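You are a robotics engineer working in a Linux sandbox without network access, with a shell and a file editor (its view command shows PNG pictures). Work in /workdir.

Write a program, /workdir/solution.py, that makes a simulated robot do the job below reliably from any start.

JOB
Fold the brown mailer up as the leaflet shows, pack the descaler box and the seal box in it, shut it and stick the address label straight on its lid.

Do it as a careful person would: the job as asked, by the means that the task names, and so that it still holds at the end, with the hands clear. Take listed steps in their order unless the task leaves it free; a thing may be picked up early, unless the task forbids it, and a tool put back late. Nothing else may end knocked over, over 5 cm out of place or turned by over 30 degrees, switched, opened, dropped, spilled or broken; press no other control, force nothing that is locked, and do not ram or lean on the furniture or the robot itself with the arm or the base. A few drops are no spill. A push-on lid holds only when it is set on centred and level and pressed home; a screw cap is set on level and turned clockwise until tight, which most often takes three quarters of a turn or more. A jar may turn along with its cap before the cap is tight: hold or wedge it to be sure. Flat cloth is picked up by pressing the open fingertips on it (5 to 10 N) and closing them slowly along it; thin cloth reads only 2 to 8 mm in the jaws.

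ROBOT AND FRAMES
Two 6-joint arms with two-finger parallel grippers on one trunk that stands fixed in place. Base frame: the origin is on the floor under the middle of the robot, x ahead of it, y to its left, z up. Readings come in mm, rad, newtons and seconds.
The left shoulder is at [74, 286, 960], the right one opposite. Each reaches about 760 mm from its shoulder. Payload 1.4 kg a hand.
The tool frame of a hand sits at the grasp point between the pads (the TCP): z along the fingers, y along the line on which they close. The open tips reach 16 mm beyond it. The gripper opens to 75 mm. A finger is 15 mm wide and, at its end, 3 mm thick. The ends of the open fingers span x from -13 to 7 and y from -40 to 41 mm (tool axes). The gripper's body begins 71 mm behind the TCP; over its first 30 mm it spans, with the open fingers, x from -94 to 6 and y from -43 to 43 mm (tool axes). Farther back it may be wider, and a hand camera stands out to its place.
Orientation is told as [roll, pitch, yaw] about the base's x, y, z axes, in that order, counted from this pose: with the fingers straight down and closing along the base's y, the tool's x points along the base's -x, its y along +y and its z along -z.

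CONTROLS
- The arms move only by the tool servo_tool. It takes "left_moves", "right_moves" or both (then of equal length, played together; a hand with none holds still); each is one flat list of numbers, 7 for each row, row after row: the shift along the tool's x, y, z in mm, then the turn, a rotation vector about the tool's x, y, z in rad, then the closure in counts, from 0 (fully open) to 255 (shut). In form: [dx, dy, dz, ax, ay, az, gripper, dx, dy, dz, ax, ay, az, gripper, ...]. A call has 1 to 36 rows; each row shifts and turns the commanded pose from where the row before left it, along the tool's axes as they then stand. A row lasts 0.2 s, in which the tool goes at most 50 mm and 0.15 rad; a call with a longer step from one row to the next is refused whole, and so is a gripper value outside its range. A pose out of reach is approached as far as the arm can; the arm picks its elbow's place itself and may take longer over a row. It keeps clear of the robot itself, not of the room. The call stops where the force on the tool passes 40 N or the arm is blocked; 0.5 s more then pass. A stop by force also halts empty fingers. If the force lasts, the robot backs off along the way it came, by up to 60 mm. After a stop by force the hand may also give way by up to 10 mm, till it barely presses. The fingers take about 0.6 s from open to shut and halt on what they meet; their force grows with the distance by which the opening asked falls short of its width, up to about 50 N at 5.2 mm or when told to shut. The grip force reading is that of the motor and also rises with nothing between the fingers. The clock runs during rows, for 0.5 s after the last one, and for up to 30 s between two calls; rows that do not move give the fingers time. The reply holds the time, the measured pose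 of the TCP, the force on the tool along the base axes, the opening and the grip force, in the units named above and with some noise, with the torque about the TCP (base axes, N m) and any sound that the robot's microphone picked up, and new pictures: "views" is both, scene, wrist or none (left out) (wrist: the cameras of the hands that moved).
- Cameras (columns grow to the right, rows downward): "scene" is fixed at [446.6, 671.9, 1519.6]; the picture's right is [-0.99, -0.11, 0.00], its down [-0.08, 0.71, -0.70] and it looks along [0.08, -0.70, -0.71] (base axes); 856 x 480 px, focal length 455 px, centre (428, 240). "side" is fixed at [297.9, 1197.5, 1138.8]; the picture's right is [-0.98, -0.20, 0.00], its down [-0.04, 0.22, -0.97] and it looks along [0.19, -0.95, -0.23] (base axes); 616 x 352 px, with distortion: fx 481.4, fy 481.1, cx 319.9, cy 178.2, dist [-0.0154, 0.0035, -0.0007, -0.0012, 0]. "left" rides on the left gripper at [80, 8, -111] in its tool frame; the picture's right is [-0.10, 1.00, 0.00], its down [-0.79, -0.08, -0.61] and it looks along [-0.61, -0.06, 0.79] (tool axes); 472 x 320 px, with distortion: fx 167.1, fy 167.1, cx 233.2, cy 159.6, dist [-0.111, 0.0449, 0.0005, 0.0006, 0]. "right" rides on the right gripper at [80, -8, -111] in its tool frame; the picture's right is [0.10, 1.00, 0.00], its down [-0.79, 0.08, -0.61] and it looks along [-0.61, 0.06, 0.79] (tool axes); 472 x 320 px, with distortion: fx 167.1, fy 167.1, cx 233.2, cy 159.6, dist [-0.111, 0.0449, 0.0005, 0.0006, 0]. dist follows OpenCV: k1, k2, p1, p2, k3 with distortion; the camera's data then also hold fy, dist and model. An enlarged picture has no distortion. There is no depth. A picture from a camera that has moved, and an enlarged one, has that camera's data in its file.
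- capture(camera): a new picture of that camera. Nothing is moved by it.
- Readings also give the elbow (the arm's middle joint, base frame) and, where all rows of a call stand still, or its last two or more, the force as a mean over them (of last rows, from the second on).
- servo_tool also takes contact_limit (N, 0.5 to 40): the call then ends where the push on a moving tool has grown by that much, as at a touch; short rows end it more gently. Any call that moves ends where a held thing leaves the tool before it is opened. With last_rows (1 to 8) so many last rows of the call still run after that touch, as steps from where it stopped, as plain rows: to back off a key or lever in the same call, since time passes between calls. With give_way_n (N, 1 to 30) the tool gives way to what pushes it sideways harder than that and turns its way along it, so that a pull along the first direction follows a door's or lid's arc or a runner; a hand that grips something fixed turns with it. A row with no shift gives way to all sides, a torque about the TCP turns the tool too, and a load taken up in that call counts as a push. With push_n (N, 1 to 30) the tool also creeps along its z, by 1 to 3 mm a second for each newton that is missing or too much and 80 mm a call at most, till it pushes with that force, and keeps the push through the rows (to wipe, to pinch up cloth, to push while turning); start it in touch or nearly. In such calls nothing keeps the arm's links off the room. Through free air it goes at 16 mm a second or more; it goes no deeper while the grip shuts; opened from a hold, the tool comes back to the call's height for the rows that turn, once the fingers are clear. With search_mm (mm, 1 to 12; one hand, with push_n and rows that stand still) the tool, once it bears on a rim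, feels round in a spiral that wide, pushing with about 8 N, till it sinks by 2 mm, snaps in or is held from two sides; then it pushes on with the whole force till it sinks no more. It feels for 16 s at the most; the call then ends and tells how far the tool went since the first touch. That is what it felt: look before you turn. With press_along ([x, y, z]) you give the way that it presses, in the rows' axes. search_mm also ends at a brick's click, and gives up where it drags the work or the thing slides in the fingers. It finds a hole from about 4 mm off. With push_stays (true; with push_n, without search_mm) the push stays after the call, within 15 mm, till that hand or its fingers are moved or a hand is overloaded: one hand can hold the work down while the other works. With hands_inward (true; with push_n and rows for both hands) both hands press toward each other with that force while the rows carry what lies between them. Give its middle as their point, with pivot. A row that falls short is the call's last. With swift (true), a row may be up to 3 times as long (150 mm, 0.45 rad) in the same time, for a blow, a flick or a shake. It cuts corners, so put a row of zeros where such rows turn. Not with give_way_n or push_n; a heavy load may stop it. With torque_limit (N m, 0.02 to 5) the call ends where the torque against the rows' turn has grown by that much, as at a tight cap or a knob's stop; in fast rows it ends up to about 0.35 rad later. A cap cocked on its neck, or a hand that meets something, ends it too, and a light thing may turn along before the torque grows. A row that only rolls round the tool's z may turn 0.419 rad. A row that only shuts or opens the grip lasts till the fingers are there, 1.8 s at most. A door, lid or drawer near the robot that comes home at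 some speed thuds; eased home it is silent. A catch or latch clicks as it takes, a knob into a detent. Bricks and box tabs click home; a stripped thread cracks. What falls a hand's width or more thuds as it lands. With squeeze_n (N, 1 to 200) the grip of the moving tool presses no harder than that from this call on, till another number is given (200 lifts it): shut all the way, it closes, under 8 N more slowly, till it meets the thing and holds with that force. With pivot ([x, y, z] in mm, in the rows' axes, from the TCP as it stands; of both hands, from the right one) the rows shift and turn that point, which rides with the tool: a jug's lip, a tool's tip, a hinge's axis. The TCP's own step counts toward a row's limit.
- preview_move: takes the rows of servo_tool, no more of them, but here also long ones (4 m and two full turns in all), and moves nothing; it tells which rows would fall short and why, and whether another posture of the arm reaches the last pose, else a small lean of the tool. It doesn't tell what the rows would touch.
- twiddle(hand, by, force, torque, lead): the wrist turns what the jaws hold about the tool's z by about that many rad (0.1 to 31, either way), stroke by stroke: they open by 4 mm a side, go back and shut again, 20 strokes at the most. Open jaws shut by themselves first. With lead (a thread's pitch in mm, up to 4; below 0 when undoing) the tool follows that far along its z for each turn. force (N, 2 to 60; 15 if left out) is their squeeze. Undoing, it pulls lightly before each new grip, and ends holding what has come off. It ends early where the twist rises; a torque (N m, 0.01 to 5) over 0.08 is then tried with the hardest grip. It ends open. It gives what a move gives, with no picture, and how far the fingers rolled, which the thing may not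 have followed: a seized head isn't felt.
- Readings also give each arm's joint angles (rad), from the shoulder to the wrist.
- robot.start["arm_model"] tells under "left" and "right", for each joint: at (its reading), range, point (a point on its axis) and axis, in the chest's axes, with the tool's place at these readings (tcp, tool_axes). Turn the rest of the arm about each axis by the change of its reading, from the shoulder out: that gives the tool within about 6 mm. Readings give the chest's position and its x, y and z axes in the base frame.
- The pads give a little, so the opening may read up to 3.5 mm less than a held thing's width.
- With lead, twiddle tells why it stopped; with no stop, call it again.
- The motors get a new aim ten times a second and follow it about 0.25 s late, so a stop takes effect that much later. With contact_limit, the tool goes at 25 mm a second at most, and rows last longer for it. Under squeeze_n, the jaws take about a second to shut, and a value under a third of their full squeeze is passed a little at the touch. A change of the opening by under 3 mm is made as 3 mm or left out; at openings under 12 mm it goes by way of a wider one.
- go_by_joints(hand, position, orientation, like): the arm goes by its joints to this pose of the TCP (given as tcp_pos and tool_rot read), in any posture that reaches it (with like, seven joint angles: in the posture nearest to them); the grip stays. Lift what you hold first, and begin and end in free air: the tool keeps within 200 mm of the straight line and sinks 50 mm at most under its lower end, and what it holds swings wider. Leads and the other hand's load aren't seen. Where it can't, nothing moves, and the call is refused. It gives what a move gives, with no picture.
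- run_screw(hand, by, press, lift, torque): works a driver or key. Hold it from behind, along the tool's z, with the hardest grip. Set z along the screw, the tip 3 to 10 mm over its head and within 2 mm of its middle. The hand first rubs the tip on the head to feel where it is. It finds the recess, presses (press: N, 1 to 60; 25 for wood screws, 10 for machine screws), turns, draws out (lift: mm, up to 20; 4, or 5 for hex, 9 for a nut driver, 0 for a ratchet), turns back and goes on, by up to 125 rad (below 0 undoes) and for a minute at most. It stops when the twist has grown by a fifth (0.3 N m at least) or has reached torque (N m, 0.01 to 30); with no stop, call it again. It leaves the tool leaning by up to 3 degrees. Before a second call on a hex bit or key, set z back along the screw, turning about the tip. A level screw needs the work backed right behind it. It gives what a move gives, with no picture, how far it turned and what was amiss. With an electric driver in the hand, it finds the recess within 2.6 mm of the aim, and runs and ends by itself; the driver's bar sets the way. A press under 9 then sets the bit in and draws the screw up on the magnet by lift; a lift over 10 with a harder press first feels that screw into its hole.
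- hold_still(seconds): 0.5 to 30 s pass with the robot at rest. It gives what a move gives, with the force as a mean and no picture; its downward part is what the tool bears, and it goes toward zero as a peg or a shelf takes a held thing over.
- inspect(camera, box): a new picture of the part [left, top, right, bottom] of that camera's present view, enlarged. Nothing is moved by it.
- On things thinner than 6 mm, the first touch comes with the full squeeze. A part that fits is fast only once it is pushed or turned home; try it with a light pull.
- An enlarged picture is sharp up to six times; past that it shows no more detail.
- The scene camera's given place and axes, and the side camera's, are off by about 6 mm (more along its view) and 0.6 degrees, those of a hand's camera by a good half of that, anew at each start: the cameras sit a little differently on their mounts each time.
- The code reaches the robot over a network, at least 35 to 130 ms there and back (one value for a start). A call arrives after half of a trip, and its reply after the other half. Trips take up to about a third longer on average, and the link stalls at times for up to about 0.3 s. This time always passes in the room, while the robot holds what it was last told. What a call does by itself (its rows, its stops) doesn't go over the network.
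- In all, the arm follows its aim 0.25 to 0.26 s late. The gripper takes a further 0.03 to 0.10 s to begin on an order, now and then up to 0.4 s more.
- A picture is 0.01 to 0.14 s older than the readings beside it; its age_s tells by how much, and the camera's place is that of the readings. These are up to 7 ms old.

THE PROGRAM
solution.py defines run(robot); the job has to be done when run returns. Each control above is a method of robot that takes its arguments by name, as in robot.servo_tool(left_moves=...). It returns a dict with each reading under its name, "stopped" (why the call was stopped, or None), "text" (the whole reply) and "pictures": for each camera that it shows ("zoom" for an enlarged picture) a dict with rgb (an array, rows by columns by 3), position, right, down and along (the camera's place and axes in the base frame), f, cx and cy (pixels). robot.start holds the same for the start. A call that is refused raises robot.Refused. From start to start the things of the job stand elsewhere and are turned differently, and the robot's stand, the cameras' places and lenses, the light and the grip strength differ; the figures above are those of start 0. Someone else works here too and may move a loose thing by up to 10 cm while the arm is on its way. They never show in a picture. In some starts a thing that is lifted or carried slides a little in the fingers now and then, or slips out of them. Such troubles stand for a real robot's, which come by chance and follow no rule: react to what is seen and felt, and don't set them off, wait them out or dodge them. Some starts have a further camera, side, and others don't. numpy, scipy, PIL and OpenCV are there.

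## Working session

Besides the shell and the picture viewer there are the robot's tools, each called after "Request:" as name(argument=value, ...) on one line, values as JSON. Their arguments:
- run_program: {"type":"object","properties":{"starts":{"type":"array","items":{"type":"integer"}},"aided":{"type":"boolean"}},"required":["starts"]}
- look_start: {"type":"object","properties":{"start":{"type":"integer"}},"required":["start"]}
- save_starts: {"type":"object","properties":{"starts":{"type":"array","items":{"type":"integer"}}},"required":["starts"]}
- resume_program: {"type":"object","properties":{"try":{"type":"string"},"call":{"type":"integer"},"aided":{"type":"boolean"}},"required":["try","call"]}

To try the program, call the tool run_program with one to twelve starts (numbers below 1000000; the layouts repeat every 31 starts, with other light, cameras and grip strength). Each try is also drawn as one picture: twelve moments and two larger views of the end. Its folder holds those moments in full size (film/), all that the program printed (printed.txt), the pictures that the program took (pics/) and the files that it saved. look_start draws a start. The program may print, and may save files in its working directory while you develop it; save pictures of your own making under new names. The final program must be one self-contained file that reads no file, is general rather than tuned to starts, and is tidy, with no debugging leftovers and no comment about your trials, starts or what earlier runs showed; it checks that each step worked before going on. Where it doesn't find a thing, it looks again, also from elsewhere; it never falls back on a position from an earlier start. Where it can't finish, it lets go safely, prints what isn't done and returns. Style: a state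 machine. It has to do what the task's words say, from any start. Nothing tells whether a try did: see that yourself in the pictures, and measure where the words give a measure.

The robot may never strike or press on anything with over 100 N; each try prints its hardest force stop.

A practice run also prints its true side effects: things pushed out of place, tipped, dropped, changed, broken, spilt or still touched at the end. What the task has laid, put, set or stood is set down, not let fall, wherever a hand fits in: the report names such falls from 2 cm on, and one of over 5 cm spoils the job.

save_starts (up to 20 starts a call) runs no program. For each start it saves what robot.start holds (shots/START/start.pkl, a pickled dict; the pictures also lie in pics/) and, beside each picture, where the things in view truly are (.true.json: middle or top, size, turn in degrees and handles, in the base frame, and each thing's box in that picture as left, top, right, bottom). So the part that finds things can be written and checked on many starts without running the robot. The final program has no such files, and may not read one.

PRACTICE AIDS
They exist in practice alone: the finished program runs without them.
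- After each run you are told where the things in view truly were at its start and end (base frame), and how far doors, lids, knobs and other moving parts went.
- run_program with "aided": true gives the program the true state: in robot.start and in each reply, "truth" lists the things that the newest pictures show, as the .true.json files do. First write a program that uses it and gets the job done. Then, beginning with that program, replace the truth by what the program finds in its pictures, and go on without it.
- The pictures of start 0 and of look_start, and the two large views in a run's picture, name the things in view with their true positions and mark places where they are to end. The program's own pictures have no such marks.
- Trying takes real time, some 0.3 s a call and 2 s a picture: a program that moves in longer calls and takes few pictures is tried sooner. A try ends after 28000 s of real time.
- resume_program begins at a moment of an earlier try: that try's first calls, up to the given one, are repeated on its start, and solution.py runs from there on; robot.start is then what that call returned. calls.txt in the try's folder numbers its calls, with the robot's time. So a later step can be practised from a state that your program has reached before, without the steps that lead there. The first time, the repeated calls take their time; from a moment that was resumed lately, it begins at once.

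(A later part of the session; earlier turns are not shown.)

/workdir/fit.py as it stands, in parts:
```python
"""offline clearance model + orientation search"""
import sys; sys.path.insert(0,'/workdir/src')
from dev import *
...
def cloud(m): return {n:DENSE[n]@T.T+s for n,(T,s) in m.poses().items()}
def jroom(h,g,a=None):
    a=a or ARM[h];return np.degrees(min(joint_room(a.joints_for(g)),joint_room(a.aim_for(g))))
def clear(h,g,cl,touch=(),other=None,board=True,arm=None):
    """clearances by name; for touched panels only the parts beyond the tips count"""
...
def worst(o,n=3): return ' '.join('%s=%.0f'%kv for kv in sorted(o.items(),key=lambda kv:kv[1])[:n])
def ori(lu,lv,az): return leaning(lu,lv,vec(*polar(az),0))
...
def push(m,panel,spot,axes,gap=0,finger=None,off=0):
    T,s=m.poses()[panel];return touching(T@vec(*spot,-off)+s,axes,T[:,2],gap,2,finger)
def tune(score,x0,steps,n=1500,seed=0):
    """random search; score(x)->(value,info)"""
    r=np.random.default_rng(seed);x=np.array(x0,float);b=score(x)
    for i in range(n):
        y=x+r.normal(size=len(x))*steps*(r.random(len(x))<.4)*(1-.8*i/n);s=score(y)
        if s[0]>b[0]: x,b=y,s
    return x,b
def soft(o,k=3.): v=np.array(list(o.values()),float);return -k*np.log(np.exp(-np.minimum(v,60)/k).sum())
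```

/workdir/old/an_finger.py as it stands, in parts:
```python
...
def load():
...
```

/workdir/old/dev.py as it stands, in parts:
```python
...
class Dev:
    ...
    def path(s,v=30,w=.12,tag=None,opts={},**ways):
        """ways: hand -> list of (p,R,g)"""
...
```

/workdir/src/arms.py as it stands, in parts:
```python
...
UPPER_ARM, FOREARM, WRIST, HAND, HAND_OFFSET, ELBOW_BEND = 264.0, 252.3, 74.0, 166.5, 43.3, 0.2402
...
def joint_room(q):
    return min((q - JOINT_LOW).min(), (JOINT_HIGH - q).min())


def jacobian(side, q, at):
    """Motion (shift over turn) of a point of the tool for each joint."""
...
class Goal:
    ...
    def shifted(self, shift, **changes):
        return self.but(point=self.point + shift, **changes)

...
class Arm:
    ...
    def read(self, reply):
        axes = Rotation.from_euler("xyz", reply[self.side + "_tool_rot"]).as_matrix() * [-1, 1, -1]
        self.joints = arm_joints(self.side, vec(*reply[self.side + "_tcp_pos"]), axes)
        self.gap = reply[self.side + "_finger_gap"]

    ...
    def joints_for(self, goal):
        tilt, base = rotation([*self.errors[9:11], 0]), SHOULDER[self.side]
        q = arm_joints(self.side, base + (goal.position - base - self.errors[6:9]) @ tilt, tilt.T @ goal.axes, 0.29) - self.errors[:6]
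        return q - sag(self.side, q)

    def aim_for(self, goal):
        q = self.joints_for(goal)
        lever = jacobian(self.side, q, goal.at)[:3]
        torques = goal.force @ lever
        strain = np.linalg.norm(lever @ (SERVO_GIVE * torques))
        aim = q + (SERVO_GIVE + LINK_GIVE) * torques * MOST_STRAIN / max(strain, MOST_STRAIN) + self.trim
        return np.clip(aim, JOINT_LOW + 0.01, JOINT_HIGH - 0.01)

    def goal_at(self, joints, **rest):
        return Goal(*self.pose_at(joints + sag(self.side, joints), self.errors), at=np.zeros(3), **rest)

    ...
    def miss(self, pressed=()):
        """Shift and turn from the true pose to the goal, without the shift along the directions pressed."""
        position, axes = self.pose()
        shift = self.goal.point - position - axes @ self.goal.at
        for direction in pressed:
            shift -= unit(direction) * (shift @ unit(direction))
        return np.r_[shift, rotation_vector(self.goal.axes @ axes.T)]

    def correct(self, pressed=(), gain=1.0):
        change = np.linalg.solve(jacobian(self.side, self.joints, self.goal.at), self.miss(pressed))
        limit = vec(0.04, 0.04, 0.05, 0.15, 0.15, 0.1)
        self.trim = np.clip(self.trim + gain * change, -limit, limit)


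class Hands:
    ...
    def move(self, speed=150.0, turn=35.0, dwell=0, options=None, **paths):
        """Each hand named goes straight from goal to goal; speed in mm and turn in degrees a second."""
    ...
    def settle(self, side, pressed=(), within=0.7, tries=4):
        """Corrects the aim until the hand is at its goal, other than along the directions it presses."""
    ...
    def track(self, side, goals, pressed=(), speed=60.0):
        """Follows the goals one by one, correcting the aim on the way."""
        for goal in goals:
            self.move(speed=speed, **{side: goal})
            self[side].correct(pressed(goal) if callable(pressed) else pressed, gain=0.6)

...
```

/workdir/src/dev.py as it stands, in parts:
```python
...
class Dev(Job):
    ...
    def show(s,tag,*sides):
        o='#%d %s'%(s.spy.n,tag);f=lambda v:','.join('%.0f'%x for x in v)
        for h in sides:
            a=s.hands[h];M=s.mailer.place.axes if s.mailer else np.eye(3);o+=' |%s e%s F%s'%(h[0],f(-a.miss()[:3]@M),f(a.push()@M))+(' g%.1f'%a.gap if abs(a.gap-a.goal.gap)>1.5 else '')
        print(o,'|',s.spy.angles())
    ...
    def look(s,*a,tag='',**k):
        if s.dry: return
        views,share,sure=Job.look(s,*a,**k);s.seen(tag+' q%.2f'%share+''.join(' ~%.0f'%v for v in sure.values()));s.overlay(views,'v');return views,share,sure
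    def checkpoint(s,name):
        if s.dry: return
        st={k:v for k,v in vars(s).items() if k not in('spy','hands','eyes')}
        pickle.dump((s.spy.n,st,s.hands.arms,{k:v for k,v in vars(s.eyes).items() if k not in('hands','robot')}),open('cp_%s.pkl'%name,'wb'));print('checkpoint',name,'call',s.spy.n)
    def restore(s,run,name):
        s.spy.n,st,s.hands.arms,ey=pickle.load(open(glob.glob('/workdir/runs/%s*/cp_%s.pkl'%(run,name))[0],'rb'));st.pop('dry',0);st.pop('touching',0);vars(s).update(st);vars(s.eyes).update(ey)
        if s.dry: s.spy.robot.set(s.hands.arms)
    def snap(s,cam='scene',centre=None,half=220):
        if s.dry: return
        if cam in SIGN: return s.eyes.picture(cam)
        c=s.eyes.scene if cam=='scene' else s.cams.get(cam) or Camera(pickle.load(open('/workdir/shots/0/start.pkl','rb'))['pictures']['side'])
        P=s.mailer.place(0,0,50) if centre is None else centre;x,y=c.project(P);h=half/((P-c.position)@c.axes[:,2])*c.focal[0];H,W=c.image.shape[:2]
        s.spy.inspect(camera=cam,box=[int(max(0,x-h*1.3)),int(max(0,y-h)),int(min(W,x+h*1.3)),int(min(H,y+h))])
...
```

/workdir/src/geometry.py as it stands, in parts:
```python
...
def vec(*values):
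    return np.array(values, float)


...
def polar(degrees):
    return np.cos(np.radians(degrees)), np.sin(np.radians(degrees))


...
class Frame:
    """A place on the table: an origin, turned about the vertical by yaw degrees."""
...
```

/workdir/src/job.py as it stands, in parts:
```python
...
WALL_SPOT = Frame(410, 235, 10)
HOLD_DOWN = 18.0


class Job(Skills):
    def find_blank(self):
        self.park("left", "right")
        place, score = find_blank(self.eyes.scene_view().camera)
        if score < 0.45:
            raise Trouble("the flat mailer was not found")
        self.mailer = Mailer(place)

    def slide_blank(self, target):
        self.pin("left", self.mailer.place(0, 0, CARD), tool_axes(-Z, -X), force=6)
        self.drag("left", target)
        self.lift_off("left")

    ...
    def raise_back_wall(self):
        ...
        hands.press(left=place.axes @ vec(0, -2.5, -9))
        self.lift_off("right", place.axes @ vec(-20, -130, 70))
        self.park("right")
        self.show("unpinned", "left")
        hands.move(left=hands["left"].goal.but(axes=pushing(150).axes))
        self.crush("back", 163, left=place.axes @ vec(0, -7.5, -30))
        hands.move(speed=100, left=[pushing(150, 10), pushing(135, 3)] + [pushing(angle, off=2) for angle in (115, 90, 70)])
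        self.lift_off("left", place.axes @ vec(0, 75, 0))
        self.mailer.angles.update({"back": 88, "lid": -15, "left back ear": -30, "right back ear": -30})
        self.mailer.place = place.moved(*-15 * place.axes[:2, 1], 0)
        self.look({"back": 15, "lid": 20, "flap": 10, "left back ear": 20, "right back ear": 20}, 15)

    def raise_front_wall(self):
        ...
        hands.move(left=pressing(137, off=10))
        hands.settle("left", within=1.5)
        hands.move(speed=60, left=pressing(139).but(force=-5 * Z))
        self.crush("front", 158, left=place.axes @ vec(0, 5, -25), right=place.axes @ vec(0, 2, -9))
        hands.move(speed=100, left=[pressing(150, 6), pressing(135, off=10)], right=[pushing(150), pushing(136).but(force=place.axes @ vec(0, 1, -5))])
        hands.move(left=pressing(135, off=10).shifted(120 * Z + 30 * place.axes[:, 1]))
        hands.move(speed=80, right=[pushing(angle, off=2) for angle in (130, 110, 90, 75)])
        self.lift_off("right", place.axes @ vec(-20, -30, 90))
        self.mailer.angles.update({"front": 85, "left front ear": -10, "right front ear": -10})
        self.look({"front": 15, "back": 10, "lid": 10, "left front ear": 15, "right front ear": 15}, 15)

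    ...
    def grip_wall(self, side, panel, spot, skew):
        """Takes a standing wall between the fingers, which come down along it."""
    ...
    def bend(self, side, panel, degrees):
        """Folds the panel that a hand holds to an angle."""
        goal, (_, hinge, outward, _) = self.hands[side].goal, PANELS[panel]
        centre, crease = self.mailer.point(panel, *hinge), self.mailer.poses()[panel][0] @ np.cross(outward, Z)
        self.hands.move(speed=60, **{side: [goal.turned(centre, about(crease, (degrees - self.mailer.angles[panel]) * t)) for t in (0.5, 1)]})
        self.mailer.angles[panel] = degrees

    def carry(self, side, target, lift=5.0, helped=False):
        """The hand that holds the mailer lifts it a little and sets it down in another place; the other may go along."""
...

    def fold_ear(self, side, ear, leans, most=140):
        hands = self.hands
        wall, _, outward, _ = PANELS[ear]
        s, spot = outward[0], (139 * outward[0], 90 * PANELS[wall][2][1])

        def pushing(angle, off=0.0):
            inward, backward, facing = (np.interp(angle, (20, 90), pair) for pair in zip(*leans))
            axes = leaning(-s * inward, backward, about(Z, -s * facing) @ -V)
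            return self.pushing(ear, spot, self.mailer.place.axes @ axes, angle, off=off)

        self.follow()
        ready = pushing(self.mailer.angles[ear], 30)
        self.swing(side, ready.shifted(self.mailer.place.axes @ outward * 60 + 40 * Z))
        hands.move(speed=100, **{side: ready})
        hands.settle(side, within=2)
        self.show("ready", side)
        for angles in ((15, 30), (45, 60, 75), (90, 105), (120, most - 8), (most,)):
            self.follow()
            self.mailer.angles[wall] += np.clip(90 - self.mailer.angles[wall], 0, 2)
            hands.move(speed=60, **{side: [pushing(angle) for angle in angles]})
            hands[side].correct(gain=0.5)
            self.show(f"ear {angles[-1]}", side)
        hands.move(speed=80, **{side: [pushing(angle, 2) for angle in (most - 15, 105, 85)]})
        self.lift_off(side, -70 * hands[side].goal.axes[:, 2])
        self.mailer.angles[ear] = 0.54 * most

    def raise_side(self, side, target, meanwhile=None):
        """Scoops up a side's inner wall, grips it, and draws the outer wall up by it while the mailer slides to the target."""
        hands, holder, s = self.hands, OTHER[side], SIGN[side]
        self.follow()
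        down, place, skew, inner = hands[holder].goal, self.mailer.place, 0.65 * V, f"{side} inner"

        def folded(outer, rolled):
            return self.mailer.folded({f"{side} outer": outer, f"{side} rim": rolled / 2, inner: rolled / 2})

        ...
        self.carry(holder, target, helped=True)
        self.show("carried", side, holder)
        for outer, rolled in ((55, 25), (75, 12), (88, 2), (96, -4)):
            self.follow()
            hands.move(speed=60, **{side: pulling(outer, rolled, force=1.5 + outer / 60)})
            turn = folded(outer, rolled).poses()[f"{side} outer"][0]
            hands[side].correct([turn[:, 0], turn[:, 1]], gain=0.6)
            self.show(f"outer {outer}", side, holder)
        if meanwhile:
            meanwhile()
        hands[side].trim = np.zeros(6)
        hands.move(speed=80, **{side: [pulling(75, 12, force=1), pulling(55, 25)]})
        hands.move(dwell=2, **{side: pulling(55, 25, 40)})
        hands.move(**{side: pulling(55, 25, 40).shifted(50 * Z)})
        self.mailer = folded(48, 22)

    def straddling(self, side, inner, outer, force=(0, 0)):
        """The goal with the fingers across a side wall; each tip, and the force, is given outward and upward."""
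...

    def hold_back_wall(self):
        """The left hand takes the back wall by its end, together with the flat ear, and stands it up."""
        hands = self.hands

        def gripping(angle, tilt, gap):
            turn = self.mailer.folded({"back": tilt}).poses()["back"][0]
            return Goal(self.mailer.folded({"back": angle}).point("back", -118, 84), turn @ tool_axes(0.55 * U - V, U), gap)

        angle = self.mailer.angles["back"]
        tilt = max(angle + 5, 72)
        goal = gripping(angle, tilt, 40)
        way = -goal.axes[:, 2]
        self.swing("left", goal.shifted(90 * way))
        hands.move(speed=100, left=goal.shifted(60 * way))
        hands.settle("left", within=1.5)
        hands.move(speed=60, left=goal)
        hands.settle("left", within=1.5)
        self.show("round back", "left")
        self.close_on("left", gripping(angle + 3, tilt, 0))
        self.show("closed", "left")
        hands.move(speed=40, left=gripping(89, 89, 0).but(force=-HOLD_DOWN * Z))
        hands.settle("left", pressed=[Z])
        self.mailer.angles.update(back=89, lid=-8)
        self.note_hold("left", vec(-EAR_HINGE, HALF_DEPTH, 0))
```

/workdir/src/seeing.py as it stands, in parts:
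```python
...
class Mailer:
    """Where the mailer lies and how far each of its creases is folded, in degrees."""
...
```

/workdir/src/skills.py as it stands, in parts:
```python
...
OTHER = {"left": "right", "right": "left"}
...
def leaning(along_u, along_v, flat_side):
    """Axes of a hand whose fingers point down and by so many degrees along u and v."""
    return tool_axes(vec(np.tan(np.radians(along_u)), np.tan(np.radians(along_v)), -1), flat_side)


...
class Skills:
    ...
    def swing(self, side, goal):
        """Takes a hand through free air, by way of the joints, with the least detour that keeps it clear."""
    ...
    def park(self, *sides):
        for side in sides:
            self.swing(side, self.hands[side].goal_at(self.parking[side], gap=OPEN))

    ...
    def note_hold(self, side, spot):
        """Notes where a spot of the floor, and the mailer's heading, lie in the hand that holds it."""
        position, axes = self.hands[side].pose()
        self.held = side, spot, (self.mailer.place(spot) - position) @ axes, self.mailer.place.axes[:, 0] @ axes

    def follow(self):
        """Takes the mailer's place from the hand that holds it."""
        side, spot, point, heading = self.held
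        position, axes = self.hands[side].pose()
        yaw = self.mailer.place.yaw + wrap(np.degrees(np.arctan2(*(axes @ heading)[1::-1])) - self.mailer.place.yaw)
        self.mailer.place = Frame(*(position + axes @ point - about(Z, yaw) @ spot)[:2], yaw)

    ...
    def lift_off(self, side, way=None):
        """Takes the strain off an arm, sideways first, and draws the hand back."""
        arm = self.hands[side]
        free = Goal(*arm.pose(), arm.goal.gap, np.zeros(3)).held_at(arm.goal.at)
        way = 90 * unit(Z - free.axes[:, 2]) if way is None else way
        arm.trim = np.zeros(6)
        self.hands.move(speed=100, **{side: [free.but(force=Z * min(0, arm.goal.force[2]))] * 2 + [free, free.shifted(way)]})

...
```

```bash
cd /workdir; cat > /tmp/t.py <<'EOF'
import sys; sys.path.insert(0,'/workdir')
from fit import *
n,st,arms,ey=pickle.load(open('/workdir/runs/059_start0/cp_F.pkl','rb'));m0=st['mailer'];ARM.update(arms)
base={'back':90,'front':90,'lid':-4,**{f'{s} {w} ear':-36 for s in SIGN for w in('front','back')}}
place=Frame(412,300,float(sys.argv[1]))
m=Mailer(place,base);hold=m.gripping('front',(-62,-101),.27*U)
KN=(-36,40,100,150);ANG=(-36,-36,0,40,70,100,125,150)
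def opt(tag,ear,sv,mm,x0s):
    S=[mm.folded({ear:a}) for a in ANG];C=[{k:v for k,v in cloud(s).items() if 'left' not in k and k!='flap'} for s in S]
    def score(x):
        K=x[:16].reshape(4,4);o={}
        for i,(a,s,cl) in enumerate(zip(ANG,S,C)):
            p=[np.interp(a,KN,K[:,j]) for j in range(4)]
            g=push(s,ear,(np.clip(x[16],132,143),sv*(61.5+np.clip(p[3],18,38))),place.axes@ori(*p[:3]),off=14 if i==0 else 0)
            for k,v in clear('right',g,cl,(ear,),hold).items(): o['%s@%d'%(k,a)]=v
        return soft(o)-.012*abs(np.diff(K[:,:3],axis=0)).sum()-.1*abs(np.diff(K[:,3])).sum(),o
    for x0 in x0s:
        x,(v,o)=tune(score,np.r_[np.ravel(x0),140],np.r_[np.tile(vec(4,4,8,2),4),3],900);print(sys.argv[1],tag,ear[6:11],'%.1f'%v,x[:16].reshape(4,4).round().astype(int).tolist(),x[16].round(),worst(o,4).replace('right ',''),flush=True)
FR=[[(-47,4,262,31),(-44,8,243,33),(-45,41,239,33),(-63,23,244,33)],[(-30,20,355,30),(-35,20,350,30),(-47,2,357,27),(-49,-19,366,27)]]
BK=[[(-53,16,286,31),(-51,16,270,31),(-51,30,239,26),(-46,42,215,26)],[(-55,21,287,35),(-52,20,292,28),(-50,30,330,35),(-45,20,395,36)]]
opt('1st','right front ear',-1,m,FR[:1]);opt('2nd','right back ear',1,m.folded({'right front ear':82}),BK)
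opt('1st','right back ear',1,m,BK[:1]);opt('2nd','right front ear',-1,m.folded({'right back ear':82}),FR)
EOF
python3 /tmp/t.py -92 & python3 /tmp/t.py -78; wait
```

```text
-92 1st front 6.9 [[-48, 8, 247, 31], [-48, 9, 246, 31], [-50, 25, 236, 31], [-62, 21, 235, 32]] 138.0 front@150=9 wing@150=13 back ear@150=16 wing@125=17
-78 1st front 7.1 [[-45, 13, 250, 33], [-49, 13, 249, 33], [-50, 26, 234, 32], [-62, 21, 234, 32]] 138.0 front@150=9 wing@150=14 back ear@150=16 wing@125=18
-92 2nd back  -2.1 [[-55, 25, 270, 33], [-54, 19, 268, 33], [-53, 22, 224, 30], [-42, 34, 206, 30]] 135.0 front ear@125=3 front ear@150=4 wing@150=4 joint@150=6
-78 2nd back  2.5 [[-51, 52, 248, 39], [-49, 28, 237, 39], [-48, 22, 207, 39], [-25, 36, 199, 39]] 134.0 joint@150=10 front ear@125=10 wing@150=10 front ear@100=10
-92 2nd back  0.7 [[-49, 45, 267, 38], [-52, 33, 230, 39], [-51, 31, 337, 39], [-43, 18, 401, 39]] 134.0 front ear@100=8 wing@70=9 front ear@125=10 board@0=11
-78 2nd back  2.2 [[-52, 41, 227, 38], [-52, 41, 222, 38], [-52, 27, 341, 39], [-43, 19, 393, 39]] 134.0 front ear@100=10 front ear@125=10 wing@70=11 wing@150=12
-92 1st back  8.4 [[-53, 17, 282, 34], [-52, 18, 275, 34], [-47, 40, 232, 33], [-53, 55, 220, 33]] 146.0 front ear@150=14 wing@150=14 lid@150=17 back@150=17
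-78 1st back  9.7 [[-55, 44, 268, 36], [-45, 35, 263, 35], [-44, 46, 216, 34], [-54, 53, 210, 33]] 140.0 back@150=14 wing@150=17 front ear@150=17 lid@150=19
-92 2nd front 4.8 [[-46, 7, 247, 38], [-45, 15, 247, 38], [-44, 43, 248, 38], [-63, 31, 248, 38]] 134.0 front@150=8 back ear@150=11 back ear@100=14 back ear@125=14
-78 2nd front 4.8 [[-44, 6, 248, 39], [-44, 14, 247, 38], [-44, 43, 249, 38], [-64, 32, 249, 38]] 134.0 front@150=8 back ear@150=11 back ear@100=14 back ear@125=14
-92 2nd front 1.8 [[-25, 22, 373, 36], [-22, 42, 357, 35], [-49, 19, 338, 36], [-51, -13, 359, 36]] 142.0 front ear@70=8 board@70=10 front ear@40=11 back ear@100=11
-78 2nd front 4.0 [[-33, 23, 407, 38], [-31, 13, 410, 38], [-39, 13, 345, 38], [-54, -7, 357, 38]] 150.0 front@150=9 back ear@100=11 back ear@125=13 board@70=13
```

```bash
cd /workdir; python3 - <<'EOF'
import re
s=open('src/job.py').read()
a=s.index('    def fold_ear(');b=s.index('    def raise_side(')
s=s[:a]+'''    def fold_ear(self, side, ear, most=150):
        """Sweeps an ear round with the closed fingertips, so far that it springs back to about square."""
        hands = self.hands
        spot, leans = EAR_STROKES[ear]

        def pushing(angle, off=0.0):
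            along_u, along_v, facing = (np.interp(angle, EAR_KNOTS, values) for values in zip(*leans))
            return self.pushing(ear, spot, self.mailer.place.axes @ leaning(along_u, along_v, vec(*polar(facing), 0)), angle, off=off)

        self.follow()
        start = self.mailer.angles[ear]
        ready = pushing(start, 14)
        self.swing(side, ready.shifted(-70 * ready.axes[:, 2] + 15 * Z))
        hands.move(speed=100, **{side: ready.shifted(-35 * ready.axes[:, 2])})
        hands.settle(side, within=2)
        hands.move(speed=100, **{side: ready})
        self.show("ready", side)
        for angles in np.array_split(np.linspace(start, most, 14), 5):
            self.follow()
            hands.move(speed=70, **{side: [pushing(angle) for angle in angles]})
            hands[side].correct(gain=0.5)
            self.show(f"ear {angles[-1]:.0f}", side)
        hands.settle(side, within=1.5, tries=2)
        self.show("most", side)
        hands.move(speed=80, **{side: [pushing(angle, 2) for angle in (most - 15, 105, 85)]})
        self.lift_off(side, -70 * hands[side].goal.axes[:, 2])
        self.mailer.angles[ear] = 0.54 * most

'''+s[b:]
a=s.index('    def hold_back_wall(')
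s=s[:a].rstrip()+'\n'
s=s.replace('''HOLD_DOWN = 18.0
''','''HOLD_DOWN = 18.0
EAR_KNOTS = (-36, 40, 100, 150)
EAR_STROKES = {  # where the ear is touched; at each of the knots, the fingers' lean along u and v and where their flat side faces
    "right back ear": ((141, 95), ((-53, 17, 282), (-52, 18, 275), (-47, 40, 232), (-53, 55, 220))),
    "right front ear": ((136, -98), ((-46, 7, 247), (-45, 15, 247), (-44, 43, 248), (-63, 31, 248))),
}
''')
s=s.replace(", target, meanwhile=None):",", target):").replace('''        if meanwhile:
            meanwhile()
''','')
open('src/job.py','w').write(s)
EOF
cat > solution.py <<'EOF'
import sys; sys.path.insert(0,'/workdir/src')
from dev import *
@experiment
def run(d):
    d.restore('059_start0','F');H=d.hands
    d.touching=('front','right back ear','right front ear')
    d.mailer.angles['left back ear']=-36
    d.lift_off('left',30*Z);d.park('right')
    d.grip_wall('left','front',(-62,-101),.27*U);d.show('gripped','left')
    d.bend('left','front',90);d.note_hold('left',vec(-62,-61.5,0))
    d.carry('left',Frame(412,300,-86));d.show('carried','left')
    d.look({'back':5,'lid':5,'right back ear':10,'right front ear':10},8);d.checkpoint('G')
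    d.fold_ear('right','right back ear');d.show('done')
    d.fold_ear('right','right front ear');d.show('done')
    d.look({'back':5,'lid':5,'right back ear':10,'right front ear':10},5);d.checkpoint('E')
EOF
python3 mock.py 0
```

```text
MOCK lift_off 108 {'left reach': (np.float64(0.08), '[ 1. 38. 61. 83. 90. -6.]')}
MOCK fold_ear 230 {'right reach': (np.float64(0.05), '[ 35.  82.  31.  21. 127.  45.]')}
MOCK fold_ear 234 {'right reach': (np.float64(0.09), '[ 36.  81.  33.  18. 127.  45.]')}
mock done []
```

Request:
resume_program(try="059_start0", call=229, aided=true)

```text
start 0: the program ran to its end; ended at 457 s after 49 calls; force stops 0; side effects: sp box front is still touched; picture: runs/060_start0/film.png
truly, at the start (base frame, mm): brown mailer middle [424.0, 115.0, 741.0], turned -84.0 degrees; descaler box middle [561.0, -416.0, 762.0], turned -17.0 degrees; brown mailer inside top [428.0, 115.0, 743.0], turned -84.0 degrees; seal box middle [586.0, -335.0, 761.0], turned -17.0 degrees; address label middle [616.0, -241.0, 827.0], turned -17.0 degrees; brown mailer right front ear middle [345.0, -16.0, 741.0], turned to -0.0 degrees (shut 90.0, open 0.0); brown mailer front wall middle [332.0, 106.0, 741.0], turned to 0.0 degrees (shut 90.0, open 0.0); brown mailer right outer wall middle [437.0, -15.0, 741.0], turned to 0.0 degrees (shut 90.0, open 0.0); brown mailer right wall top middle [440.0, -49.0, 741.0], turned to 0.0 degrees (shut 90.0, open 0.0); brown mailer left front ear middle [321.0, 228.0, 741.0], turned to -0.0 degrees (shut 90.0, open 0.0); brown mailer right inner wall middle [443.0, -84.0, 741.0], turned to 0.0 degrees (shut 90.0, open 0.0); brown mailer left outer wall middle [412.0, 244.0, 741.0], turned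 to 0.0 degrees (shut 90.0, open 0.0); brown mailer right back ear middle [527.0, 2.0, 741.0], turned to 0.0 degrees (shut 90.0, open 0.0); brown mailer back wall middle [517.0, 124.0, 741.0], turned to -0.0 degrees (shut 90.0, open 0.0); brown mailer left wall top middle [408.0, 279.0, 741.0], turned to 0.0 degrees (shut 90.0, open 0.0); brown mailer left inner wall middle [405.0, 313.0, 741.0], turned to 0.0 degrees (shut 90.0, open 0.0)
truly, at the end (base frame, mm): brown mailer middle [409.0, 307.0, 742.0], turned -85.0 degrees; descaler box middle [561.0, -416.0, 762.0], turned -17.0 degrees; brown mailer inside top [413.0, 308.0, 743.0], turned -85.0 degrees; seal box middle [586.0, -335.0, 761.0], turned -17.0 degrees; address label middle [616.0, -241.0, 827.0], turned -17.0 degrees; brown mailer front wall middle [348.0, 302.0, 773.0], turned to 90.5 degrees (shut 90.0, open 0.0); brown mailer left front ear middle [322.0, 418.0, 772.0], turned to -33.9 degrees (shut 90.0, open 0.0); brown mailer right front ear middle [383.0, 207.0, 771.0], turned to 84.3 degrees (shut 90.0, open 0.0); brown mailer right wall top middle [423.0, 143.0, 742.0], turned to -0.0 degrees (shut 90.0, open 0.0); brown mailer right outer wall middle [420.0, 178.0, 742.0], turned to 0.3 degrees (shut 90.0, open 0.0); brown mailer left outer wall middle [397.0, 437.0, 742.0], turned to 0.2 degrees (shut 90.0, open 0.0); brown mailer right inner wall middle [426.0, 109.0, 742.0], turned to 0.0 degrees (shut 90.0, open 0.0); brown mailer left wall top middle [394.0, 472.0, 742.0], turned to -0.0 degrees (shut 90.0, open 0.0); brown mailer back wall middle [472.0, 313.0, 773.0], turned to 86.9 degrees (shut 90.0, open 0.0); brown mailer right lid wing middle [490.0, 203.0, 865.0], turned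 to -0.0 degrees (shut 90.0, open 0.0); brown mailer right back ear middle [495.0, 195.0, 771.0], turned to -28.7 degrees (shut 90.0, open 0.0)
truly, parts that move: brown mailer right front ear turns from 90 (shut) to 0 (open) degrees: -0 at the start, -60.2 to 154.2 on the way, 84.3 at the end; brown mailer front wall turns from 90 (shut) to 0 (open) degrees: 0 at the start, 0 to 158.5 on the way, 90.5 at the end; brown mailer right outer wall turns from 90 (shut) to 0 (open) degrees: 0 at the start, 0 to 0.6 on the way, 0.3 at the end; brown mailer right wall top turns from 90 (shut) to 0 (open) degrees: 0 at the start, 0 to 0 on the way, -0 at the end; brown mailer left front ear turns from 90 (shut) to 0 (open) degrees: -0 at the start, -60.2 to 1.9 on the way, -33.9 at the end; brown mailer right inner wall turns from 90 (shut) to 0 (open) degrees: 0 at the start, 0 to 0 on the way, 0 at the end; brown mailer left outer wall turns from 90 (shut) to 0 (open) degrees: 0 at the start, 0 to 0.3 on the way, 0.2 at the end; brown mailer right back ear turns from 90 (shut) to 0 (open) degrees: 0 at the start, -37.7 to 0 on the way, -28.7 at the end
#239 gripped |l e-1,-2,0 F0,-0,1 g2.1 | 395,322,742 y4 B=90 F=92 lbe=-37 lfe=-33 LID=-4 rbe?-37 rfe=-33
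#243 carried |l e-1,-2,-0 F1,-0,-18 g2.1 | 407,305,742 y-86 B=89 F=90 lbe=-37 lfe=-33 LID=-4 rbe?-37 rfe=-33
   seen  q0.84 ~1 ~1 ~1 ~20 [409.2 302.3] -86.4 front=90 back=90 lid=-4 lfe=-32 lbe=-36 rfe=-36 rbe=-37
checkpoint G call 245
#252 ready |r e-2,8,26 F-1,-1,-1 | 407,305,741 y-86 B=86 F=90 lbe=-37 lfe=-33 LID?-4 rbe=-36 rfe?-33
#253 ear -8 |r e-0,-5,-1 F-0,-0,0 | 407,305,742 y-86 B=87 F=90 lbe=-37 lfe=-33 LID?-4 rbe=-28 rfe?-33
#254 ear 35 |r e-3,-10,1 F-1,0,1 | 407,305,742 y-86 B=87 F=90 lbe?-37 lfe=-33 LID?-4 rbe=-28 rfe=-33
#255 ear 78 |r e-2,2,5 F-0,0,0 | 407,305,742 y-86 B=87 F=90 lbe?-37 lfe=-33 LID?-4 rbe=-28 rfe=-33
#256 ear 121 |r e0,8,14 F-1,1,-1 | 407,305,742 y-86 B=87 F=90 lbe?-37 lfe=-33 LID=-4 rbe=-28 rfe=-33
#257 ear 150 |r e3,4,6 F-1,1,-0 | 407,305,742 y-86 B=87 F=90 lbe?-37 lfe=-33 LID=-4 rbe=-28 rfe=-33
#259 most |r e-1,-0,-2 F5,-3,2 | 407,305,742 y-86 B=87 F=90 lbe?-37 lfe=-33 LID=-4 rbe=-28 rfe=-33
#261 done | 407,305,742 y-86 B=87 F=90 lbe?-37 lfe=-33 LID?-4 rbe=-28 rfe=-33
#266 ready |r e2,-12,4 F-4,2,-3 | 408,307,742 y-85 B=86 F=90 lbe=-37 lfe=-33 LID?-4 rbe?-28 rfe=-50
#267 ear -7 |r e6,-2,5 F-6,3,-4 | 409,307,742 y-85 B=86 F=90 lbe=-37 lfe=-33 LID?-4 rbe?-28 rfe=-2
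#268 ear 36 |r e-5,0,-3 F-1,1,0 | 409,307,742 y-85 B=86 F=90 lbe?-37 lfe=-33 LID?-4 rbe=-28 rfe=40
#269 ear 79 |r e1,-3,-4 F-2,0,0 | 409,307,742 y-85 B=86 F=90 lbe?-37 lfe=-33 LID?-4 rbe=-28 rfe=77
#270 ear 121 |r e-3,-7,-1 F1,-1,2 | 409,307,742 y-85 B=86 F=90 lbe?-37 lfe=-33 LID?-4 rbe=-28 rfe=130
#271 ear 150 |r e2,-1,-0 F-0,-1,0 | 409,307,742 y-85 B=86 F=90 lbe?-37 lfe=-33 LID?-4 rbe=-28 rfe=154
#273 most |r e-2,-0,-0 F-0,-0,0 | 409,307,742 y-85 B=86 F=90 lbe?-37 lfe=-33 LID?-4 rbe=-28 rfe=152
#275 done | 409,307,742 y-85 B=86 F=90 lbe?-37 lfe=-33 LID?-4 rbe=-28 rfe=84
   seen  q0.66 ~1 ~1 ~20 ~20 [411.1 304.2] -85.6 front=90 back=87 lid=-4 lfe=-32 lbe=-36 rfe=81 rbe=81
checkpoint E call 278
```

```bash
cd /workdir; python3 - <<'EOF'
s=open('fit.py').read()
s=s.replace('''    a=a or ARM[h];return np.degrees(min(joint_room(a.joints_for(g)),joint_room(a.aim_for(g))))''','''    a=a or ARM[h];q=a.joints_for(g);reach=511-np.sqrt(UPPER_ARM**2+FOREARM**2+2*UPPER_ARM*FOREARM*np.cos(q[2]-ELBOW_BEND))
    if reach<1: reach-=np.linalg.norm(a.goal_at(q).position-g.position)
    return min(reach*.7,np.degrees(min(joint_room(q),joint_room(a.aim_for(g)))))''')
open('fit.py','w').write(s)
s=open('src/arms.py').read()
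s=s.replace('''        change = np.linalg.solve(jacobian(self.side, self.joints, self.goal.at), self.miss(pressed))
''','''        weight = vec(1, 1, 1, 150, 150, 150)
        motion = jacobian(self.side, self.joints, self.goal.at) * weight[:, None]
        change = np.linalg.solve(motion.T @ motion + 25.0**2 * np.eye(6), motion.T @ (weight * self.miss(pressed)))
''')
open('src/arms.py','w').write(s)
EOF
cat > /tmp/t.py <<'EOF'
import sys; sys.path.insert(0,'/workdir')
from fit import *
n,st,arms,ey=pickle.load(open('/workdir/runs/059_start0/cp_F.pkl','rb'));m0=st['mailer'];ARM.update(arms)
base={'back':90,'front':90,'lid':-4,**{f'{s} {w} ear':-36 for s in SIGN for w in('front','back')}}
KN=(-36,40,100,150);ANG=(-36,-36,0,40,70,100,125,150)
def opt(tag,ear,sv,mm,x0s):
    S=[mm.folded({ear:a}) for a in ANG];C=[{k:v for k,v in cloud(s).items() if 'left' not in k and k!='flap'} for s in S]
    def score(x):
        K=x[:16].reshape(4,4);o={}
        for i,(a,s,cl) in enumerate(zip(ANG,S,C)):
            p=[np.interp(a,KN,K[:,j]) for j in range(4)]
            g=push(s,ear,(np.clip(x[16],132,143),sv*(61.5+np.clip(K[0,3],18,36))),place.axes@ori(*p[:3]),off=14 if i==0 else 0)
            for k,v in clear('right',g,cl,(ear,),hold).items(): o['%s@%d'%(k,a)]=v
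        return soft(o)-.012*abs(np.diff(K[:,:3],axis=0)).sum(),o
    for x0 in x0s:
        x,(v,o)=tune(score,np.r_[np.ravel(x0),140],np.r_[np.tile(vec(4,4,8,2),4),3],500);print(place.origin[:2],place.yaw,tag,ear[6:11],'%.1f'%v,x[:16].reshape(4,4)[:,:3].round().astype(int).tolist(),x[[3,16]].round(),worst(o,4).replace('right ',''),flush=True)
for p in eval(sys.argv[1]):
  place=Frame(*p);m=Mailer(place,base);hold=m.gripping('front',(-62,-101),.27*U);print(p,worst(clear('left',hold,cloud(m),('front',)),3),np.degrees(ARM['left'].joints_for(hold)))
  opt('1st','right back ear',1,m,[[(-53,17,282,34),(-52,18,275,34),(-47,40,232,33),(-53,55,220,33)]]);opt('2nd','right front ear',-1,m.folded({'right back ear':82}),[[(-46,7,247,36),(-45,15,247,38),(-44,43,248,38),(-63,31,248,38)]])
EOF
python3 /tmp/t.py "[(385,285,-86),(385,285,-92)]" & python3 /tmp/t.py "[(375,280,-80),(395,275,-88)]"; wait
```

```text
(375, 280, -80) front=1 left front ear=18 joint=29 [  8.1  14.1 138.7  28.4  74.3  88.7]
[375. 280.] -80.0 1st back  9.3 [[-54, 30, 272], [-45, 35, 271], [-43, 40, 225], [-55, 54, 212]] [ 34. 148.] back@150=15 wing@150=16 front ear@150=16 lid@150=18
(385, 285, -86) front=1 left front ear=18 joint=21 [ 10.2  17.5 133.7  32.1  74.4  97.1]
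[385. 285.] -86.0 1st back  8.9 [[-55, 17, 276], [-47, 25, 268], [-46, 42, 235], [-54, 55, 214]] [ 35. 139.] back@150=15 front ear@150=15 wing@150=17 lid@150=18
[375. 280.] -80.0 2nd front 4.4 [[-47, 6, 254], [-47, 8, 253], [-47, 48, 251], [-60, 29, 251]] [ 42. 134.] front@150=8 back ear@150=11 wing@150=12 back ear@125=13
[385. 285.] -86.0 2nd front 4.4 [[-47, -6, 249], [-47, 10, 249], [-48, 49, 249], [-61, 30, 250]] [ 39. 134.] front@150=8 back ear@150=11 back ear@125=13 wing@150=14
(395, 275, -88) front=1 left front ear=18 joint=21 [  8.3  19.4 131.   33.   74.4  97.1]
[395. 275.] -88.0 1st back  7.9 [[-50, 24, 280], [-43, 30, 277], [-40, 40, 228], [-53, 56, 221]] [ 35. 141.] front ear@150=14 wing@150=14 wing@-36=17 board@0=17
(385, 285, -92) front=1 joint=14 left front ear=18 [ 11.4  19.2 131.2  34.8  74.7 104.5]
[385. 285.] -92.0 1st back  8.0 [[-48, 7, 281], [-48, 16, 279], [-48, 41, 234], [-55, 56, 218]] [ 37. 147.] wing@150=14 front ear@150=15 joint@150=16 lid@150=17
[395. 275.] -88.0 2nd front 4.2 [[-40, 3, 260], [-40, 10, 260], [-47, 46, 248], [-59, 28, 249]] [ 39. 134.] front@150=8 back ear@150=11 wing@150=12 back ear@125=13
[385. 285.] -92.0 2nd front 4.4 [[-43, -6, 251], [-45, 7, 250], [-45, 44, 250], [-62, 31, 250]] [ 38. 134.] front@150=8 back ear@150=11 back ear@125=13 back ear@100=13
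```

```bash
cd /workdir; cat runs/054_start0/solution.py; cat runs/054_start0/printed.txt | tail -30; cat runs/049_start0/solution.py
```

```text
import sys; sys.path.insert(0,'/workdir/src')
from dev import *
@experiment
def run(d):
    d.restore('047_start0','E');H=d.hands
    d.touching=tuple(PANELS)
    d.carry('left',Frame(400,335,-86));d.look({},8)
    def regrip():
        d.mailer.angles.update({'right outer':90,'right front ear':90,'right back ear':90})
        d.bend('left','front',80);H.move(dwell=3,left=H['left'].goal.but(force=(0,0,0),gap=36));d.lift_off('left',90*Z);d.held=None;d.show('let go')
        d.look({'back':8,'lid':8,'front':10,'right outer':10},8)
        d.hold_back_wall();d.show('held','left','right');d.look({'back':3,'lid':10,'front':5},8)
    d.raise_side('right',Frame(400,242,-60),regrip);d.show('released');d.look({'right outer':10,'right rim':10,'front':5},8)
    d.checkpoint('H')
    g=d.straddling('right',(205,80),(232,67));d.swing('right',g.shifted(60*Z));H.move(right=g);H.settle('right',within=2);d.show('start','right')
    for k in (((180,88),(207,72),(0,0)),((150,103),(187,77),(-1,0)),((105,116),(150,71),(-1.5,0)),((63,108),(116,55),(-2,-1.5)),((45,85),(99,40),(-3,-2.5)),((42,66),(99,40),(-2.5,-3)),((48,41),(99,33),(-1.5,-3)),((66,22),(99,22),(-1.5,-2))):
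        H.track('right',[d.straddling('right',*k)],pressed=[d.mailer.place.axes[:,0]] if k[1][0]<100 else ())
        d.show('roll %s'%(k[0],),'right')
        if k[0][1]<70: d.snap('scene',d.mailer.place(90,0,50),120)
    H.heard='';H.move(dwell=6,options=dict(squeeze_n=40),right=d.straddling('right',(94,20),(95,20)).but(gap=0));d.show('pinched','right','left');print('click' in H.heard);d.snap('scene',d.mailer.place(90,0,50),120)
    g=d.straddling('right',(83,20),(107,20));H.move(dwell=3,right=g);H.move(right=g.shifted(70*Z));d.show('out','right');d.snap('scene',d.mailer.place(90,0,50),120);d.snap()
    d.checkpoint('R')
#269 gripped |r e-3,-0,0 F-0,-1,1 g2.1 | 395,339,742 y-86 B=58 F=90 lbe=-5 lfe=-1 rbe=69 rfe=72 RI=14 RO=6 RT=41
#270 pulled |r e7,1,-18 F1,-3,6 g2.3 |l e-2,-4,-2 F0,-0,-18 g2.9 | 396,339,742 y-86 B=58 F=88 lbe=-5 lfe=-1 rbe=69 rfe=74 RI=12 RO=16 RT=44
#274 carried |r e5,2,1 F-2,1,1 g2.1 |l e-1,-1,1 F1,-3,-15 g2.5 | 402,246,748 y-59 t3 B=58 F=88 lbe=-3 LO=2 LT=1 rbe=69 rfe=78 RI=9 RO=22 RT=38
#275 outer 55 |r e-2,1,7 F-2,1,-0 g2.1 |l e-2,0,-1 F1,-3,-14 g2.3 | 402,249,746 y-58 t2 B=58 F=89 lbe=-4 LO=2 LT=1 rbe=69 rfe=86 RI=2 RO=53 RT=22
#276 outer 75 |r e1,0,6 F-3,1,-1 g2.1 |l e-2,1,-1 F1,-3,-14 g2.3 | 402,251,745 y-58 t2 B=58 F=89 lbe?-4 LO=2 LT=1 rbe=78 rfe=88 RI=-1 RO=71 RT=14
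#277 outer 88 |r e-1,0,5 F-3,1,-1 g2.1 |l e-2,2,-1 F1,-3,-14 g2.3 | 403,252,745 y-57 t2 B=58 F=88 lbe?-4 LO=2 LT=1 rbe=87 rfe=89 RI=-7 RO=87 RT=8
#278 outer 96 |r e3,1,9 F-3,1,-2 g2.1 |l e-2,1,-1 F1,-3,-13 g2.3 | 402,252,744 y-57 t1 B=58 F=89 lbe?-4 LO=1 LT=1 rbe=91 rfe=90 RI=-7 RO=90 RT=8
#281 let go | 369,290,748 y-56 t3 B=58 F=76 lbe?-4 LO=1 LT?1 LID=-19 rbe=72 rfe=80 RI=2 RO=61 RT=23
   seen  q0.57 ~1 ~1 ~1 ~1 [373.  287.1] -56.4 front=76 back=61 lid=-23 flap=-1 lfe=-2 lbe=-2 rfe=90 rbe=90 ro=76
#290 round back |l e-0,-1,-1 F-1,-0,1 | 368,292,747 y-56 t3 B=58 F?76 lbe=-4 LO=1 LT=1 LID?-19 rbe=72 rfe=80 RI=2 RO=61 RT=23
#291 closed |l e-0,-6,0 F-0,1,-0 g2.3 | 368,291,747 y-55 t3 B=71 F?76 lbe=-1 LO=2 LT=1 LID?-19 rbe=78 rfe=80 RI=1 RO=62 RT=22
#296 held |l e2,-4,1 F-4,2,-16 g2.1 |r e-16,-5,2 F-1,2,-1 g2.1 | 368,290,746 y-55 t2 B?71 F?76 lbe=-1 LO=2 LT=1 LID?-19 rbe=87 rfe=80 RO=64 RT=22
   seen  q0.55 ~1 ~2 ~1 [369.  287.9] -55.1 front=72 back=92 lid=-27 flap=-1 lfe=-2 lbe=-2 rfe=90 rbe=90 ro=76
#302 released | 370,291,745 y-54 t2 B=87 F?76 lbe=-2 LO=2 LT=1 LID?-19 rbe?84 rfe=72 RI=1 RO=45 RT=21
   seen  q0.48 ~1 ~3 ~1 [370.8 289.1] -54.2 front=73 back=92 lid=-27 flap=-1 lfe=-2 lbe=-2 rfe=90 rbe=90 ro=53 ri=11
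checkpoint H call 305
#309 start |r e-1,1,1 F-0,1,-0 | 371,291,745 y-54 t2 B=87 F?76 lbe=-2 LO=2 LT=1 LID?-21 rbe?84 rfe=72 RI=1 RO=44 RT=21
#310 roll (180, 88) |r e1,-3,-7 F0,0,1 | 371,291,745 y-54 t2 B=87 F?76 lbe=-2 LO=2 LT=1 LID?-21 rbe=84 rfe=72 RI=1 RO=44 RT=21
#311 roll (150, 103) |r e0,-1,-2 F-1,1,0 | 371,292,745 y-54 t2 B?87 F?76 lbe=-2 LO=2 LT=1 LID?-21 rbe=85 rfe=75 RI=1 RO=53 RT=21
#312 roll (105, 116) |r e-1,1,3 F-2,1,0 | 371,292,745 y-54 t2 B?87 F?76 lbe=-2 LO=2 LT=1 LID?-21 rbe=88 rfe=84 RI=2 RO=77 RT=25
#313 roll (63, 108) |r e-0,-1,3 F-2,0,-1 | 371,292,745 y-54 t2 B?87 F?76 lbe=-2 LO=2 LT=1 LID?-21 rbe=90 rfe=95 RI=8 RO=90 RT=39
#314 roll (45, 85) |r e3,0,6 F-4,1,-3 | 371,292,745 y-54 t2 B?87 F?76 lbe=-2 LO=2 LT=1 LID?-21 rbe=90 rfe=98 RI=23 RO=90 RT=53
#315 roll (42, 66) |r e2,1,5 F-4,2,-5 | 371,292,745 y-54 t2 B?87 F=71 lbe=-2 LO=2 LT=1 LID?-21 rbe=90 rfe=95 RI=61 RO=90 RT=40
#317 roll (48, 41) |r e1,9,17 F-3,2,-7 | 373,293,745 y-53 t2 B=87 F?71 lbe=-3 LO=2 LT=1 LID?-21 rbe=90 rfe=92 RI=93 RO=90 RT=26
#319 roll (66, 22) |r e-5,10,31 F-1,3,-9 g42.6 | 373,294,745 y-52 t2 B=87 F?71 lbe=-3 LO=1 LT=1 LID?-21 rbe=89 rfe=89 RI=107 RO=89 RT=20
#321 pinched |r e-18,11,31 F3,-0,-5 g41.4 |l e-1,-2,1 F-3,2,-17 g2.1 | 373,294,745 y-52 t2 B=87 F?71 lbe=-3 LO=1 LT=1 LID?-21 rbe=89 rfe=89 RI=108 RO=89 RT=20
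False
   #324 extra {'stopped in row 3 (right hand)': 'the held thing left the tool; the commanded pose is now the measured one'}
TROUBLE a move was cut short: stopped in row 3 (right hand): the held thing left the tool; the commanded pose is now the measured one ['File "solution.py", line 21, in run']
#324 trouble |l e6,-9,8 F-3,3,-19 g2.1 |r e0,0,0 F0,0,0 | 364,287,748 y-56 t3 B?87 F?73 LO=1 LT=1 LID?-21 rbe=89 rfe=88 RI=75 RO=87 RT=29
import sys; sys.path.insert(0,'/workdir/src')
from dev import *
@experiment
def run(d):
    d.restore('048_start0','S');H=d.hands
    d.touching=('front','right inner','right outer','right rim')
    g=d.straddling('right',(212,72),25,30);H.move(right=[H['right'].goal.shifted(15*Z),g.shifted(55*Z),g]);H.settle('right',within=2);d.show('start','right')
    for k in ((187,64,35,45,.5),(152,47,48,55,1),(124,48,45,55,2),(110,52,40,55,3),(99,54,35,55,3),(99,54,25,52,3),(99,50,12,50,3),(99,42,0,44,3),(99,28,0,32,3)):
        g=d.straddling('right',k[:2],*k[2:])
        H.track('right',[g],pressed=[d.mailer.place.axes[:,0]] if k[0]<100 else ())
        d.show('roll %s'%(k,),'right','left')
        if k[0]<100: d.snap('side',d.mailer.place(90,0,50),120)
    H.heard='';H.move(dwell=6,options=dict(squeeze_n=40),right=d.straddling('right',(95,25),0,0));d.show('pinched','right','left');print('click' in H.heard);d.snap('side',d.mailer.place(90,0,50),120)
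    g=d.straddling('right',(107,25),0,24);H.move(dwell=3,right=g);H.move(right=g.shifted(70*Z));d.show('out','right');d.snap('side',d.mailer.place(90,0,50),120);d.snap()
    d.checkpoint('R')
```

```bash
cd /workdir; python3 - <<'EOF'
s=open('src/job.py').read()
s=s.replace('((141, 95), ((-53, 17, 282), (-52, 18, 275), (-47, 40, 232), (-53, 55, 220)))','((141, 96), ((-54, 20, 276), (-47, 25, 268), (-46, 42, 233), (-54, 55, 214)))')
s=s.replace('((-46, 7, 247), (-45, 15, 247), (-44, 43, 248), (-63, 31, 248))','((-46, 3, 249), (-46, 12, 249), (-46, 45, 249), (-62, 30, 249))')
s+='''
    def roll_side(self, side):
        """One finger holds the outer wall up while the other rolls the inner wall over and down; a pinch drives its tabs home."""
        hands, outward = self.hands, SIGN[side] * self.mailer.place.axes[:, 0]
        start = self.straddling(side, (205, 80), (232, 67))
        self.swing(side, start.shifted(60 * Z))
        hands.move(**{side: start})
        hands.settle(side, within=2)
        for inner, outer, force in ROLL:
            hands.track(side, [self.straddling(side, inner, outer, force)], pressed=[outward] if outer[0] < 100 else ())
            self.show(f"roll {inner}", side)
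        hands.heard = ""
        hands.move(dwell=6, options={"squeeze_n": 40}, **{side: self.straddling(side, (94, 20), (95, 20)).but(gap=0)})
        self.show("pinched %s" % ("click" in hands.heard), side, OTHER[side])
'''
s=s.replace('''

class Job(''','''ROLL = (  # the inner and the outer fingertip, and the force, each outward and upward
    ((180, 88), (207, 72), (0, 0)), ((150, 103), (187, 77), (-1, 0)), ((105, 116), (150, 71), (-1.5, 0)),
    ((63, 108), (116, 55), (-2, -1.5)), ((45, 85), (99, 40), (-3, -2.5)), ((42, 66), (99, 40), (-2.5, -3)),
    ((48, 41), (99, 33), (-1.5, -3)), ((66, 22), (99, 22), (-1.5, -2)))


class Job(''')
open('src/job.py','w').write(s)
EOF
cat > solution.py <<'EOF'
import sys; sys.path.insert(0,'/workdir/src')
from dev import *
@experiment
def run(d):
    d.restore('060_start0','G');H=d.hands
    d.touching=('front','right back ear','right front ear')
    d.carry('left',Frame(385,285,-86));d.look({'back':5,'lid':5},8)
    d.fold_ear('right','right back ear');d.show('done');d.snap('right')
    d.fold_ear('right','right front ear');d.show('done');d.snap('right')
    d.checkpoint('E');d.touching=tuple(PANELS)
    d.carry('left',Frame(400,335,-86));d.look({},8)
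    d.raise_side('right',Frame(395,238,-78));d.show('released');d.look({'right outer':10,'right rim':10,'back':5},8)
    d.checkpoint('H')
    d.roll_side('right');d.snap('scene',d.mailer.place(90,0,50),120);d.checkpoint('P')
EOF
python3 mock.py 0
```

```text
MOCK roll_side 317 {'right board': -7}
MOCK roll_side 320 {'right board': -5}
MOCK roll_side 320 {'arms': -2}
mock done []
```

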